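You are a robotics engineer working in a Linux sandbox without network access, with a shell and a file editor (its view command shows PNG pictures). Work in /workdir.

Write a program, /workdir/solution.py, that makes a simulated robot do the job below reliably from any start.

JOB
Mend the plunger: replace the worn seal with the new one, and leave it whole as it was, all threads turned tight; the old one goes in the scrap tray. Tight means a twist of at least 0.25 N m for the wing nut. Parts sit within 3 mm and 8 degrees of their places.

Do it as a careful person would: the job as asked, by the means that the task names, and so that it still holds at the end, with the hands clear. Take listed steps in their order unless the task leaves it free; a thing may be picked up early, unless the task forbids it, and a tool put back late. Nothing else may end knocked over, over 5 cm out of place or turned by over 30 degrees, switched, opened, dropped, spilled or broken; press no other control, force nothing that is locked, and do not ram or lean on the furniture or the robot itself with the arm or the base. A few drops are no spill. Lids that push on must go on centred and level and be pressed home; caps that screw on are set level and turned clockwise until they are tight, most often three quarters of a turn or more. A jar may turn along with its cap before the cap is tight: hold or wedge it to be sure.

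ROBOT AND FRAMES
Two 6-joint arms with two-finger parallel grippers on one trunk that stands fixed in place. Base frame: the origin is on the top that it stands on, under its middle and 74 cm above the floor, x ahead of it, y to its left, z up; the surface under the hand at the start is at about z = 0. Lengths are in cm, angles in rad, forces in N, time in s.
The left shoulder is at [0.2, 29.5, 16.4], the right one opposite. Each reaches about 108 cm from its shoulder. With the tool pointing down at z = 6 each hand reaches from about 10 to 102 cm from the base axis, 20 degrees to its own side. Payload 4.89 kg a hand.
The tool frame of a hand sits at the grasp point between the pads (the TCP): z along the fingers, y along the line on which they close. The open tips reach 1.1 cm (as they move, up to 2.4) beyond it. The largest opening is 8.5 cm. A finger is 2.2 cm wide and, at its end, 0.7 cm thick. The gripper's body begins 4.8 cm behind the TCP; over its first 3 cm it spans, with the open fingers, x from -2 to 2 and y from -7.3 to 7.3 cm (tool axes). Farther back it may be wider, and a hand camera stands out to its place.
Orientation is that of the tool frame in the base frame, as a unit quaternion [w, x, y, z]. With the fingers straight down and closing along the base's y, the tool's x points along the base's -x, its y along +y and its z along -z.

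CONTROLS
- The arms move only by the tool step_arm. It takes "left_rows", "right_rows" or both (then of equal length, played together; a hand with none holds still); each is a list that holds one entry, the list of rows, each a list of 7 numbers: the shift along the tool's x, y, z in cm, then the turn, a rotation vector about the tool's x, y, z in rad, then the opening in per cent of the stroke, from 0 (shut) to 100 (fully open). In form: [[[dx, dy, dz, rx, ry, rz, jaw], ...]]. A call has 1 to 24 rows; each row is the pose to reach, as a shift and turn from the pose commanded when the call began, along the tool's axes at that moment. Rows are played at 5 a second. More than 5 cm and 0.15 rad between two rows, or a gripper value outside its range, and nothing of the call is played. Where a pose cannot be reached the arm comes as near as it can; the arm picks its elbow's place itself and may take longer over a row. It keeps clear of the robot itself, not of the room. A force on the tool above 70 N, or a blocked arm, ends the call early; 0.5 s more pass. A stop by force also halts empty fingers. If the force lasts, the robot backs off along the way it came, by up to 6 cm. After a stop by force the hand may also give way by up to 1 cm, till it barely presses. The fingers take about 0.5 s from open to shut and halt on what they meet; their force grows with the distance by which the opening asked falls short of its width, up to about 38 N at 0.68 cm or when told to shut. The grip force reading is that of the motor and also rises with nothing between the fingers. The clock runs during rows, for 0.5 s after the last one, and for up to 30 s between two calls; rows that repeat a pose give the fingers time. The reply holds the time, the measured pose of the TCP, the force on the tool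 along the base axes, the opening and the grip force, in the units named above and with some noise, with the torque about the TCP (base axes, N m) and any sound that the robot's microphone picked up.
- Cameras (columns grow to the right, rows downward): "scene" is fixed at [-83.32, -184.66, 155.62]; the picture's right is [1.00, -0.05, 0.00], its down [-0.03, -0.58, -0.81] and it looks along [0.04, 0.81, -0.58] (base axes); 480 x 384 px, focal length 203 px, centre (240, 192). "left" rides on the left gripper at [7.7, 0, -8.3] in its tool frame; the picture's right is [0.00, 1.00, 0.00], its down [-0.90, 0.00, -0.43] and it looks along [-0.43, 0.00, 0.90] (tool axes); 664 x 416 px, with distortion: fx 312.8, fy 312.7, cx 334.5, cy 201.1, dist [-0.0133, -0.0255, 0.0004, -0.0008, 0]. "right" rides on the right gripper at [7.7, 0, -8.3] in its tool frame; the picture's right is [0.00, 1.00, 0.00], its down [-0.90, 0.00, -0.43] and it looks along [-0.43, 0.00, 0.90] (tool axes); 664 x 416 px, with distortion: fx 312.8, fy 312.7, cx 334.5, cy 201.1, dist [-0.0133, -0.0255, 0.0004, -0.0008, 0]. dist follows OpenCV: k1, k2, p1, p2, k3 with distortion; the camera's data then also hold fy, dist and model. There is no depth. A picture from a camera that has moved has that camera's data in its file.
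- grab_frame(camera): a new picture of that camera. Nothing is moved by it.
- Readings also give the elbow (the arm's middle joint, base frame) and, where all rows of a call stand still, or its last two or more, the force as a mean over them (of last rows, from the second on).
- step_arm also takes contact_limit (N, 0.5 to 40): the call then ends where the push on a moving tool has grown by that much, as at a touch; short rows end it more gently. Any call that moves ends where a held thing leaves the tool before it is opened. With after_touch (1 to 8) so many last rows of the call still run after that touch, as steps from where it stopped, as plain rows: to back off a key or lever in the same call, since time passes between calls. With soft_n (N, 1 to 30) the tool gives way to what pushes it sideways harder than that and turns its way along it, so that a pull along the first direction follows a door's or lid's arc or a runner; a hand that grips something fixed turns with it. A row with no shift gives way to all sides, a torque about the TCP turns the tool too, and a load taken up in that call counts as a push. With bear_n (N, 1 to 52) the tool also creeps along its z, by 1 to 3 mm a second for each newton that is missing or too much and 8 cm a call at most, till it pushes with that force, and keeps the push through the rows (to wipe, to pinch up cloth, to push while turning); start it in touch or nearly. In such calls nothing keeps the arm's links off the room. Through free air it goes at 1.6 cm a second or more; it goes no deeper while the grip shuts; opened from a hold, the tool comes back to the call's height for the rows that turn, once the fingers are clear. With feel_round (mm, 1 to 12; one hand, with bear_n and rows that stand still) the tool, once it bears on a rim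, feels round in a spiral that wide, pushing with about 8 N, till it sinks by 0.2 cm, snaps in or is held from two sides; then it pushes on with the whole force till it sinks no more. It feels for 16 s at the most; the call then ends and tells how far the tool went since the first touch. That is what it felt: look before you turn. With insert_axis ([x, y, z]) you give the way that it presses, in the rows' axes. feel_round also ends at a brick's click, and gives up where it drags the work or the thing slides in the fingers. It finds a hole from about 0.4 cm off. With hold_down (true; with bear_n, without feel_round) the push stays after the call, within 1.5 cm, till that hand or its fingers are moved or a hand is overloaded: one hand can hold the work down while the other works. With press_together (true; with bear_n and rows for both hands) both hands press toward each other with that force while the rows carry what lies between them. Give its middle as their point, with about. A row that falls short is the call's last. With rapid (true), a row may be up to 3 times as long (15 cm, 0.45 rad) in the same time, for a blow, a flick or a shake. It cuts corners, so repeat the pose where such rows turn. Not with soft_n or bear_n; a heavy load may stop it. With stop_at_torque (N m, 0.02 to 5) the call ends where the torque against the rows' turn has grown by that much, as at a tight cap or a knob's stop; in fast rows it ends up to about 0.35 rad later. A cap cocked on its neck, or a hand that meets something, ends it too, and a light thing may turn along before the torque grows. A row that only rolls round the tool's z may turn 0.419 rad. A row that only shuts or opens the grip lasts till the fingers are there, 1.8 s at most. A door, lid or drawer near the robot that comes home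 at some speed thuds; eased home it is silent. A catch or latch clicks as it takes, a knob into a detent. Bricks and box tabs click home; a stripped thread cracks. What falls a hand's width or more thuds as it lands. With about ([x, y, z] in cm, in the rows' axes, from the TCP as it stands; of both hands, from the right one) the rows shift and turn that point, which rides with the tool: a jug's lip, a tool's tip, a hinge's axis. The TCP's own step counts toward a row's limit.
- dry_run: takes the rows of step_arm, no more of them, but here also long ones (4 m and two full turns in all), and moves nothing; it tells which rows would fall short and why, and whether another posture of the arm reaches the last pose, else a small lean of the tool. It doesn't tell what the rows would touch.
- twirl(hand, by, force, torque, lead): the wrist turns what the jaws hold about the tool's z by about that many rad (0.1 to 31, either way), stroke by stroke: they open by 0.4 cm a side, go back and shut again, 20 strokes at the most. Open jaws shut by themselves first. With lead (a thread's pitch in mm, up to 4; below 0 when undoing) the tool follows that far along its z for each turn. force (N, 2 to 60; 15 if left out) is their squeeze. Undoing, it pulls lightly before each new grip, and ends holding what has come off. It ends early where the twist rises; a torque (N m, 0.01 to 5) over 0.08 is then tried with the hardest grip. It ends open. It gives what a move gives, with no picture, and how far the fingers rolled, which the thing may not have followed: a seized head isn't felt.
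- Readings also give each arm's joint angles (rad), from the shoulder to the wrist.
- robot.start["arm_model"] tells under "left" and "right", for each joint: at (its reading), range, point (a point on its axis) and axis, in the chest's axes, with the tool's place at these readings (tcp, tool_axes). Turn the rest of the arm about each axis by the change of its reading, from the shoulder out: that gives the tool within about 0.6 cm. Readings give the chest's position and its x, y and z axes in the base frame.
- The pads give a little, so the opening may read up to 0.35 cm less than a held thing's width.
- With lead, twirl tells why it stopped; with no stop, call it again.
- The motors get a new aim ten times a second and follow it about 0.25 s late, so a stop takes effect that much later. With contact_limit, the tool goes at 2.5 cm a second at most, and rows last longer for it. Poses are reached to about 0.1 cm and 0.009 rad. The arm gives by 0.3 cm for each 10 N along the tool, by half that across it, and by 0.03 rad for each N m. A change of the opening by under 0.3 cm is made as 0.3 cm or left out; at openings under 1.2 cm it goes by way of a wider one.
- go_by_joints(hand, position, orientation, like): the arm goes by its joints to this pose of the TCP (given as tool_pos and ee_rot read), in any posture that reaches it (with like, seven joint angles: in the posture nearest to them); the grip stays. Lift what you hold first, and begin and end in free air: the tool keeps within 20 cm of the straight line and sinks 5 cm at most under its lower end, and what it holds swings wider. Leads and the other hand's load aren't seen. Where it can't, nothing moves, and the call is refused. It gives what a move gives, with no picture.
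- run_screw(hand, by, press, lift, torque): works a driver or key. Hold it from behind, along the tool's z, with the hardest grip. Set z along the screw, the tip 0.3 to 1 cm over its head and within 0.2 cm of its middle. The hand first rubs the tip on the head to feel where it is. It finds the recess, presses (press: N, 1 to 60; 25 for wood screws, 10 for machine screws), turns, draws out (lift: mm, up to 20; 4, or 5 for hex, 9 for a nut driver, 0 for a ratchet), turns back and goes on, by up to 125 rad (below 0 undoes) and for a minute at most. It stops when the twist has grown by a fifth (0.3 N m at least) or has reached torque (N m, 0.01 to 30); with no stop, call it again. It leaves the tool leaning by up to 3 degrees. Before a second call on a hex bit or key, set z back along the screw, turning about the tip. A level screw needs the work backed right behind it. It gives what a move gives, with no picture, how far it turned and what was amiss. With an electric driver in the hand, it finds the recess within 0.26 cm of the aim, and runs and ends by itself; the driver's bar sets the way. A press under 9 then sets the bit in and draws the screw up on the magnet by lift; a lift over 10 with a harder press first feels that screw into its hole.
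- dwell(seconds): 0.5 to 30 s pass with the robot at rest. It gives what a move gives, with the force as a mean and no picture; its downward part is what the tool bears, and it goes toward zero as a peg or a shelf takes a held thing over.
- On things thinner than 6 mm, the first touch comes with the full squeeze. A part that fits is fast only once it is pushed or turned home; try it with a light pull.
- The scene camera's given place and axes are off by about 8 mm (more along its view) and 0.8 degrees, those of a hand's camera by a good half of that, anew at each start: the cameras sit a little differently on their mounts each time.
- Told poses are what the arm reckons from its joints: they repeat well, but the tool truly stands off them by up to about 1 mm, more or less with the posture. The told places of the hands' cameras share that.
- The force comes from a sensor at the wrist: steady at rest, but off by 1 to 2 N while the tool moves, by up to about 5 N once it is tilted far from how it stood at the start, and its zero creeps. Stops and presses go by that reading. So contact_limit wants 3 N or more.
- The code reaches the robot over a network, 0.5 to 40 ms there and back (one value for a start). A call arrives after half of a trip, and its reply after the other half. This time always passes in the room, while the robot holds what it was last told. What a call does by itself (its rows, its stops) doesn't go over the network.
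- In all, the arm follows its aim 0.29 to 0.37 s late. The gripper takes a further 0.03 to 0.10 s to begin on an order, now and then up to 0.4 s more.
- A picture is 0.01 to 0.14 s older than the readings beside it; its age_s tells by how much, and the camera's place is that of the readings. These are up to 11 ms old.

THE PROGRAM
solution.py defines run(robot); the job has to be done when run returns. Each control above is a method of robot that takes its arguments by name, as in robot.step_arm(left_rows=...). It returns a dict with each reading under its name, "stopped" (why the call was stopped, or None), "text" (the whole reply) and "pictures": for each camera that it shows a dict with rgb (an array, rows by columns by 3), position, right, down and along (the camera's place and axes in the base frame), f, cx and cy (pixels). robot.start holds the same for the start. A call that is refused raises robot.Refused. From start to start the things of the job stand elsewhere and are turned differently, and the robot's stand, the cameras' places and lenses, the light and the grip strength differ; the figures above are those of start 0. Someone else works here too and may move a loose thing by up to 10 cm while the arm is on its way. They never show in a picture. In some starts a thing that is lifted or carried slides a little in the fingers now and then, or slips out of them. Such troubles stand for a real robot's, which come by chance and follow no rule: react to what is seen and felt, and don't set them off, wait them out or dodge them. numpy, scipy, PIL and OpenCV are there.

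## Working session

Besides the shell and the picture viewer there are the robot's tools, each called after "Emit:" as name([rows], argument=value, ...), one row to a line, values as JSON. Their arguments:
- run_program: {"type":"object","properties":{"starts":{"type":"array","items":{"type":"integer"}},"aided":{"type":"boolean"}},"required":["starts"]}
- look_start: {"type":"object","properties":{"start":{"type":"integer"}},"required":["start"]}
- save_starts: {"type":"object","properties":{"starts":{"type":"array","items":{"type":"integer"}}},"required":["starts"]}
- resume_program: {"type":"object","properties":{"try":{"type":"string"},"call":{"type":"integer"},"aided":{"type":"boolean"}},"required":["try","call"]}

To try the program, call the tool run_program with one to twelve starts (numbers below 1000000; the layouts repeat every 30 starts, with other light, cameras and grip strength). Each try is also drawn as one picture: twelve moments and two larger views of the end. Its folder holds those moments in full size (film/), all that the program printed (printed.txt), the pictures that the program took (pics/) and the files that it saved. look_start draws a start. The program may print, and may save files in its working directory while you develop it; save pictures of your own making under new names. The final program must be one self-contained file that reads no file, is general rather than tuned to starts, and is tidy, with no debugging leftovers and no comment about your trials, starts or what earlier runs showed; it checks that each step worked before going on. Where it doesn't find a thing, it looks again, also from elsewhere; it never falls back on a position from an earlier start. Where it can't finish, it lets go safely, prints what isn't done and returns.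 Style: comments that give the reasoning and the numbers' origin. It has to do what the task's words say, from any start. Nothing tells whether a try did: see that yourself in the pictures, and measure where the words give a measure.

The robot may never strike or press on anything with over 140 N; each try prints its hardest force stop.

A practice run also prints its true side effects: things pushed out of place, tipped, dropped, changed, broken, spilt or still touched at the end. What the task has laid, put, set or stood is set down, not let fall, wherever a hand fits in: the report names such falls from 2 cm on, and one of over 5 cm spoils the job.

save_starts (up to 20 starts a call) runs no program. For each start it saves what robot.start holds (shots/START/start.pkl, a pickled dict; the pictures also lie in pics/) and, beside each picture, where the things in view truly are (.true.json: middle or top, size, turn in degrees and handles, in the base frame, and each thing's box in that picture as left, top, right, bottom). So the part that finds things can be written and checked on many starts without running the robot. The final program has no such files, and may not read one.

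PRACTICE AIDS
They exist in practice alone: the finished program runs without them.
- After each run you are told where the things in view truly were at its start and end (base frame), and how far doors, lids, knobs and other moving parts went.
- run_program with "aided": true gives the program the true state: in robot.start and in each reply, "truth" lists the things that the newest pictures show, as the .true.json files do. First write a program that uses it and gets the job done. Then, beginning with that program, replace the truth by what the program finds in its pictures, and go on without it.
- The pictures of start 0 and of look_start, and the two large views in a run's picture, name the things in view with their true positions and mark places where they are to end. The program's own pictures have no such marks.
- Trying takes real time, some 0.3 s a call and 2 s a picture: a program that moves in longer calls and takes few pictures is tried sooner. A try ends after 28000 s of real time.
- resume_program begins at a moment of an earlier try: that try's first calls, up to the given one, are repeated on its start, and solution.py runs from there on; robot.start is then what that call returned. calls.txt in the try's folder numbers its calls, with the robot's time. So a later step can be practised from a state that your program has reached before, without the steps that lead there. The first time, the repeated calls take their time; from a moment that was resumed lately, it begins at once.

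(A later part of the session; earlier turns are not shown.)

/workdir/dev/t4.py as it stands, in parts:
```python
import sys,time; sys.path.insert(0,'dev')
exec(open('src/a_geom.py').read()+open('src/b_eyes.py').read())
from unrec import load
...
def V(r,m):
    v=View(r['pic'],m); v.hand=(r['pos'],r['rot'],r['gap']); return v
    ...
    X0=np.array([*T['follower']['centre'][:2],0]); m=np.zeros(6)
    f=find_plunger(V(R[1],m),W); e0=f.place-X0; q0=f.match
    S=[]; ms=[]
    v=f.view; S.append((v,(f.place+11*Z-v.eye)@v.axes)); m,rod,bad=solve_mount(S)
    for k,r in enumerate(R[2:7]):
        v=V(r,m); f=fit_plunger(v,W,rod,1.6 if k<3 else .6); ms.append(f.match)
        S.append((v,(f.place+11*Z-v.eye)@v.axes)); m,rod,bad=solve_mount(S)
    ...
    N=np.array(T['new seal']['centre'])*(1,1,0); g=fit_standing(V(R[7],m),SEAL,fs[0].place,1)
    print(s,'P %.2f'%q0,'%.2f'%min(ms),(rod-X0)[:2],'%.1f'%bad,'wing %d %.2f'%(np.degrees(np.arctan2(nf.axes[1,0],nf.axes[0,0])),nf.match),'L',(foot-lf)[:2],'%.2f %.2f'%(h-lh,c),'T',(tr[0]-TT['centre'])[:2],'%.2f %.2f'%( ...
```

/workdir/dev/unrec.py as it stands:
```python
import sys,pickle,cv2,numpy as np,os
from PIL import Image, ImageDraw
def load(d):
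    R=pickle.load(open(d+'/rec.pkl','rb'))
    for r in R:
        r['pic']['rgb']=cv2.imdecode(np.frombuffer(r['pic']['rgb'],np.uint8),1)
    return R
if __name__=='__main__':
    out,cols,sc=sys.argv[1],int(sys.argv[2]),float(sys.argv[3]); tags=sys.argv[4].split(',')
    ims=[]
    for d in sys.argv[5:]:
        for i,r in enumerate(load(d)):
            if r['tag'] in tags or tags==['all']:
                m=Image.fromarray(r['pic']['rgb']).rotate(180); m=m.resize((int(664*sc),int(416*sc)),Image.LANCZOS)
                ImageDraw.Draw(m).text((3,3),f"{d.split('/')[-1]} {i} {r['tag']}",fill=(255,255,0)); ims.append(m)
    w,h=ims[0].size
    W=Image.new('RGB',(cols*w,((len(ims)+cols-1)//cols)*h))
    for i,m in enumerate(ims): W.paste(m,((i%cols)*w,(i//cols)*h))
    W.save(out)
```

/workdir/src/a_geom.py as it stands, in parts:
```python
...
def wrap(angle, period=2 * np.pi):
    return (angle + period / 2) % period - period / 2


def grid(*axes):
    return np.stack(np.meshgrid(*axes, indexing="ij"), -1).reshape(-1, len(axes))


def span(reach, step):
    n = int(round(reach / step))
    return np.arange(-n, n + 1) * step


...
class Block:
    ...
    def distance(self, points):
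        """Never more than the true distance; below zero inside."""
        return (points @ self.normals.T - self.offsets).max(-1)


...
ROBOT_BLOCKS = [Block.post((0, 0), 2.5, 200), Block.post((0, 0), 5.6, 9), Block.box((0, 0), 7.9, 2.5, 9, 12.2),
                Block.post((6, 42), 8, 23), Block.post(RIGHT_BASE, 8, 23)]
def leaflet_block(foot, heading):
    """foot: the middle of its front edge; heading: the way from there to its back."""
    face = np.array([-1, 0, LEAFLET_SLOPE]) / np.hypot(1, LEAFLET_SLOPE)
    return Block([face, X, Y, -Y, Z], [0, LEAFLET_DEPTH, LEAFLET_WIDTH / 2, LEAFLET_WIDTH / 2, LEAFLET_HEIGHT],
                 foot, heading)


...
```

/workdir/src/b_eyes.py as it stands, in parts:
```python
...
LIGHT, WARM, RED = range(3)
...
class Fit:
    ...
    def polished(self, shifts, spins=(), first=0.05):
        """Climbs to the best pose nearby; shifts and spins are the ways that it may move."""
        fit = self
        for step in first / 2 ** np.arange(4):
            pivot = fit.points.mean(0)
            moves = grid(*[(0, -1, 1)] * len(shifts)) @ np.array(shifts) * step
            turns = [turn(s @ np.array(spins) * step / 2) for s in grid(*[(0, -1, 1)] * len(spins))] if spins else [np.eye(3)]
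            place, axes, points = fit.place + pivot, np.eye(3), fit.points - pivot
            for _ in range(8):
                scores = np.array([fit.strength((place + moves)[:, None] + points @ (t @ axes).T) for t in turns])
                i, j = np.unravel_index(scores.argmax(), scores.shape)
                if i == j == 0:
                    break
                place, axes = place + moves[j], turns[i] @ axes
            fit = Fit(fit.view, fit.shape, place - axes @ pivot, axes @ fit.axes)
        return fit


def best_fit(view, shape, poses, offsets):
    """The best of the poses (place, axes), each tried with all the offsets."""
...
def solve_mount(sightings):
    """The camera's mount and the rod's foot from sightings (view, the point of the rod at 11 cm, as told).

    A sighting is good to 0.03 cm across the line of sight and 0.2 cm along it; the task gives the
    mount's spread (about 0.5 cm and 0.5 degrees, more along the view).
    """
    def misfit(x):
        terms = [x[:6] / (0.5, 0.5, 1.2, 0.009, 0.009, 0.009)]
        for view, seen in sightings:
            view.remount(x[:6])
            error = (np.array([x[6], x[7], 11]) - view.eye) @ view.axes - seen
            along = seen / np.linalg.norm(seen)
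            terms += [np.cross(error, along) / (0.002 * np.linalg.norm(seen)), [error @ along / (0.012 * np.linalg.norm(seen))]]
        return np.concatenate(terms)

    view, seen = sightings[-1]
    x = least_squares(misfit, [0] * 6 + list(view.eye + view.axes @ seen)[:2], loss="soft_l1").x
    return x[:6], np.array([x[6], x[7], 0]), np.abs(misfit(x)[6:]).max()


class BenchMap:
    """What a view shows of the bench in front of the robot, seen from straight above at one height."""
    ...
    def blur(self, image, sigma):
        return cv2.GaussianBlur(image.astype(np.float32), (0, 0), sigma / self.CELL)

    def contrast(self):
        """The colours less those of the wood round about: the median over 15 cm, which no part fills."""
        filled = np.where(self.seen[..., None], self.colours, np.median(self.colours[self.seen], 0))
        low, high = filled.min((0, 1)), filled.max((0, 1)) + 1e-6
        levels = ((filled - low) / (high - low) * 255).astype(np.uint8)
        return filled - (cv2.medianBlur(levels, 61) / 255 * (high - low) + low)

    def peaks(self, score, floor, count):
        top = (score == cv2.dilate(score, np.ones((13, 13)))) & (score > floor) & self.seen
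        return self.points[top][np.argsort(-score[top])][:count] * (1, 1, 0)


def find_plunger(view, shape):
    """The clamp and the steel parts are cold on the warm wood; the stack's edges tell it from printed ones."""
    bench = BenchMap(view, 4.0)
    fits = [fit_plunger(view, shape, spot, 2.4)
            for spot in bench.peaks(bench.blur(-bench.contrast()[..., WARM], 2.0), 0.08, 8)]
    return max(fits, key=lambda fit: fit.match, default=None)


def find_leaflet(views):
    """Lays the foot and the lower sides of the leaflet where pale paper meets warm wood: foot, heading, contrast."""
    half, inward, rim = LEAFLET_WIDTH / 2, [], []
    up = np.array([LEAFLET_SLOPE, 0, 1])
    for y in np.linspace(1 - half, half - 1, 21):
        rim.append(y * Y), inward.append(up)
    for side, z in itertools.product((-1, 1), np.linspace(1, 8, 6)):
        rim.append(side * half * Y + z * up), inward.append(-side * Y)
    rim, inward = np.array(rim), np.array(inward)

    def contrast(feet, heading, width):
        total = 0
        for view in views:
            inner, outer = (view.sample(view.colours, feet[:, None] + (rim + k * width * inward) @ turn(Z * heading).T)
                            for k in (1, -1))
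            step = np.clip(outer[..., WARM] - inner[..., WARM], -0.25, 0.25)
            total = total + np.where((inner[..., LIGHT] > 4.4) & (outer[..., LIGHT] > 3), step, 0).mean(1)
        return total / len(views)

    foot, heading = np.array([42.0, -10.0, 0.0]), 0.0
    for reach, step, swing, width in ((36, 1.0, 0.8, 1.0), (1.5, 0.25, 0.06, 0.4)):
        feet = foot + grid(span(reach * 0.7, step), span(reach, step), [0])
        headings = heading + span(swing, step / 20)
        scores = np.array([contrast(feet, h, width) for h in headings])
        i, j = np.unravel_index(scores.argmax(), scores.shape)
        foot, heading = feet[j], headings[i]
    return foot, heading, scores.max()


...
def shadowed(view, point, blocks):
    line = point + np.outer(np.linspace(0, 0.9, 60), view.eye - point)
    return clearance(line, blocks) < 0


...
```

```bash
cd /workdir; python - <<'E'
p='src/b_eyes.py'; s=open(p).read()
a=s.index('def find_plunger'); b=s.index('def find_leaflet')
s=s[:a]+'''def find_plunger(view, shape, blocks):
    """The clamp and the steel parts are cold on the warm wood; the stack's edges tell it from other cold things."""
    bench = BenchMap(view, 4.0)
    spots = bench.peaks(bench.blur(-bench.contrast()[..., WARM], 2.0), 0.04, 40)
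    offsets = grid(span(3.3, 0.15), span(3.3, 0.15), [0])
    fits = [best_fit(view, shape, [(spot, np.eye(3))], offsets) for spot in spots
            if not shadowed(view, spot + 4 * Z, blocks)]
    return max(fits, key=lambda fit: fit.match, default=None)


'''+s[b:]
s=s.replace('''    A sighting is good to 0.03 cm across the line of sight and 0.2 cm along it; the task gives the
    mount's spread (about 0.5 cm and 0.5 degrees, more along the view).''','''    From 20 cm a sighting is good to 0.04 cm across the line of sight and to 0.3 cm along it, where blur
    makes it worse with the square of the distance. The mount's spread is the camera's own: about
    0.5 cm and 0.5 degrees, more along the view.''')
s=s.replace('''            along = seen / np.linalg.norm(seen)
            terms += [np.cross(error, along) / (0.002 * np.linalg.norm(seen)), [error @ along / (0.012 * np.linalg.norm(seen))]]''','''            far, along = np.linalg.norm(seen) / 20, seen / np.linalg.norm(seen)
            terms += [np.cross(error, along) / (0.04 * far), [error @ along / (0.3 * far ** 2)]]''')
s=s.replace('''        i, j = np.unravel_index(scores.argmax(), scores.shape)
        middle, heading = middles[j], headings[i]
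''','''        i, j = np.nonzero(scores >= scores.max() - 0.005)       # the top is flat: take its middle
        middle = middles[j].mean(0)
        heading = headings[i[0]] + wrap(headings[i] - headings[i[0]], np.pi).mean()
''')
open(p,'w').write(s)
p='dev/t4.py'; s=open(p).read()
s=s.replace("f=find_plunger(V(R[1],m),W);","foot,h,c=find_leaflet([V(R[0],m),V(R[1],m)]); f=find_plunger(V(R[1],m),W,ROBOT_BLOCKS+[leaflet_block(foot,h)]);")
s=s.replace("v=f.view; S.append((v,(f.place+11*Z-v.eye)@v.axes)); m,rod,bad=solve_mount(S)","rod=f.place")
s=s.replace("1.6 if k<3 else .6","2.0 if k<1 else 1.2 if k<3 else .6")
s=s.replace("print(s,'P","print(s,e0[:2],'P").replace("'L',(foot-lf)[:2],'%.2f %.2f'%(h-lh,c),","'L %.1f %.2f'%(np.linalg.norm(foot-lf),c),").replace(",'wing %d %.2f'%(np.degrees(np.arctan2(nf.axes[1,0],nf.axes[0,0])),nf.match)","").replace(",'%.0fs'%(time.time()-t0)",",m[:3]").replace("np.array([f.match for f in fs[:2]]),","")
open(p,'w').write(s)
E
(python dev/t4.py $(seq 0 14) > /tmp/a.txt &  python dev/t4.py $(seq 15 29) > /tmp/b.txt; wait); cat /tmp/a.txt /tmp/b.txt
```

```text
0 [-0.2   0.15] P 0.76 0.73 [0.05 0.11] 0.6 L 0.3 0.23 T [0.11 0.05] -0.00 1.00 N [-0.11  0.09] [-0.09 -0.12] 0.89 [-0.24  0.1  -0.81]
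1 [-0.05 -0.6 ] P 0.77 0.73 [0.09 0.08] 0.4 L 0.3 0.24 T [ 0.19 -0.19] -0.02 1.00 N [0.15 0.16] [-0.02 -0.08] 0.88 [0.59 0.18 0.21]
2 [0.55 0.25] P 0.75 0.74 [-0.03  0.01] 0.7 L 0.3 0.25 T [-0.   -0.11] 0.00 1.00 N [0.01 0.04] [-0.02  0.01] 0.86 [-0.23 -0.3  -0.17]
3 [-0.35  0.2 ] P 0.75 0.74 [0.02 0.06] 0.5 L 0.3 0.25 T [-0.    0.01] 0.00 1.00 N [0.2  0.12] [ 0.2  -0.07] 0.84 [-0.07  0.42  0.23]
4 [ 0.5 -0.4] P 0.76 0.68 [-0.08  0.08] 0.5 L 0.1 0.25 T [ 0.09 -0.34] 0.00 0.77 N [-0.03  0.1 ] [-0.04 -0.11] 0.91 [ 0.02 -0.58 -0.63]
5 [0.05 0.75] P 0.76 0.70 [ 0.06 -0.08] 0.7 L 0.2 0.25 T [ 0.12 -0.32] -0.00 1.00 N [ 0.23 -0.16] [ 0.02 -0.07] 0.87 [-0.62  0.37 -0.2 ]
6 [-0.05 -0.35] P 0.71 0.72 [-0.03 -0.07] 0.5 L 0.1 0.20 T [-0.05 -0.28] -0.00 1.00 N [-0.13 -0.08] [-0.05 -0.1 ] 0.86 [ 0.03  0.09 -0.96]
7 [-0.8  -0.05] P 0.78 0.74 [0.06 0.07] 0.5 L 0.2 0.22 T [ 0.15 -0.02] -0.01 1.00 N [0.04 0.33] [0.01 0.02] 0.90 [0.26 0.64 0.28]
8 [0.25 0.8 ] P 0.74 0.73 [0.01 0.06] 0.7 L 0.3 0.24 T [0.08 0.08] -0.00 1.00 N [0.26 0.3 ] [ 0. -0.] 0.91 [-0.3   0.06  0.68]
9 [-0.15  0.15] P 0.75 0.73 [-0.04 -0.06] 0.4 L 0.2 0.24 T [ 0.03 -0.29] -0.00 1.00 N [-0.06 -0.06] [-0.01 -0.05] 0.86 [ 0.12  0.38 -1.57]
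10 [ 0.3 -0.1] P 0.73 0.73 [-0.01  0.06] 0.3 L 0.3 0.22 T [-0.28 -0.14] 0.00 1.00 N [0.03 0.01] [-0.03 -0.06] 0.89 [ 0.31 -0.43 -0.42]
11 [-0.15 -0.2 ] P 0.79 0.71 [-0.06  0.06] 0.5 L 0.2 0.24 T [-0.04  0.  ] -0.00 1.00 N [-0.    0.17] [-0.02 -0.01] 0.85 [ 0.15  0.26 -0.4 ]
12 [-0.05  0.2 ] P 0.73 0.69 [ 0.02 -0.11] 0.5 L 0.1 0.23 T [-0.02 -0.23] -0.00 1.00 N [ 0.03 -0.02] [-0.02 -0.03] 0.88 [-0.25 -0.01 -0.57]
13 [-0.6 -0.4] P 0.76 0.74 [-0.12 -0.02] 0.5 L 0.3 0.25 T [-0.16 -0.19] 0.01 1.00 N [-0.18  0.05] [-0.05 -0.01] 0.90 [ 0.24 -0.13  1.33]
14 [ 0.  -0.3] P 0.73 0.75 [-0.12  0.04] 0.5 L 0.1 0.23 T [-0.19 -0.37] -0.00 0.76 N [-0.13  0.02] [-0.05 -0.03] 0.92 [ 0.32 -0.02 -1.18]
15 [0.1 0.4] P 0.74 0.74 [ 0.07 -0.1 ] 0.6 L 0.1 0.21 T [-0.29 -0.49] -0.04 1.00 N [-0.07 -0.16] [-0.02 -0.08] 0.88 [-0.43 -0.29  0.16]
16 [-0.6  0.1] P 0.62 0.66 [-0.03  0.04] 0.7 L 0.4 0.22 T [-0.05 -0.07] 0.01 1.00 N [0.05 0.24] [-0.04 -0.02] 0.88 [ 0.07  0.56 -0.55]
17 [0.  0.1] P 0.75 0.72 [ 0.08 -0.05] 0.4 L 0.4 0.24 T [-0.17 -0.27] -0.01 0.85 N [0.18 0.11] [-0.03  0.  ] 0.88 [ 0.2   0.17 -1.  ]
18 [-0.2 -0.5] P 0.60 0.69 [-0.09  0.08] 0.7 L 0.1 0.22 T [-0.35 -0.26] 0.00 1.00 N [-0.22  0.12] [ 0.03 -0.05] 0.88 [ 0.34 -0.13  0.36]
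19 [-0.55 -0.25] P 0.62 0.73 [ 0.05 -0.07] 0.7 L 0.3 0.23 T [ 0.15 -0.89] 0.01 0.70 N [ 0.06 -0.29] [-0.   -0.11] 0.90 [-0.19  0.32  0.01]
20 [ 0.25 -0.2 ] P 0.76 0.73 [ 0.05 -0.1 ] 0.5 L 0.5 0.22 T [ 0.01 -0.29] -0.00 1.00 N [ 0.21 -0.26] [ 0.03 -0.08] 0.89 [-0.11  0.01 -0.63]
21 [-0.8  0.2] P 0.73 0.75 [ 0.04 -0.09] 0.6 L 0.3 0.22 T [-0.2  -0.67] -0.01 0.78 N [-0.31 -0.06] [-0.04 -0.09] 0.88 [-0.19  0.31 -0.67]
22 [0.1 0. ] P 0.64 0.72 [ 0.02 -0.15] 0.6 L 0.1 0.25 T [ 0.01 -0.41] 0.02 1.00 N [ 0.04 -0.02] [-0.05 -0.04] 0.87 [-0.25  0.11 -0.33]
23 [-0.25 -0.25] P 0.77 0.73 [-0.03 -0.07] 0.4 L 0.4 0.24 T [-0.15 -0.18] -0.01 1.00 N [-0.07 -0.11] [ 0.   -0.06] 0.87 [-0.12  0.08  0.19]
24 [-0.3 -0.1] P 0.75 0.75 [0.03 0.11] 0.3 L 0.2 0.25 T [-0.32 -0.12] 0.01 0.79 N [0.13 0.21] [-0.07 -0.02] 0.90 [-0.02  0.26  1.33]
25 [ 0.1  -0.15] P 0.75 0.70 [0.09 0.02] 0.8 L 0.4 0.24 T [ 0.19 -0.09] 0.01 1.00 N [0.09 0.03] [-0.08 -0.01] 0.88 [-0.08  0.09  0.5 ]
26 [ 0.4  -0.35] P 0.72 0.71 [-0.11 -0.03] 0.3 L 0.4 0.24 T [-0.25 -0.08] 0.00 1.00 N [-0.11  0.13] [-0.01  0.01] 0.87 [ 0.49 -0.34 -0.02]
27 [ 0.2  -0.15] P 0.51 0.72 [0.06 0.03] 0.4 L 0.2 0.23 T [-0.11 -0.12] 0.00 1.00 N [0.07 0.17] [ 0.01 -0.06] 0.88 [ 0.05 -0.21  0.75]
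28 [-1.05  0.2 ] P 0.79 0.76 [0.04 0.01] 0.4 L 0.3 0.23 T [-0.08  0.01] 0.01 1.00 N [0.24 0.09] [-0.   -0.08] 0.88 [-0.08  0.63  0.74]
29 [ 0.05 -0.35] P 0.76 0.72 [-0.03  0.05] 0.7 L 0.2 0.22 T [-0.02 -0.15] -0.01 1.00 N [0.05 0.07] [ 0.   -0.09] 0.87 [ 0.26 -0.08  0.11]
```

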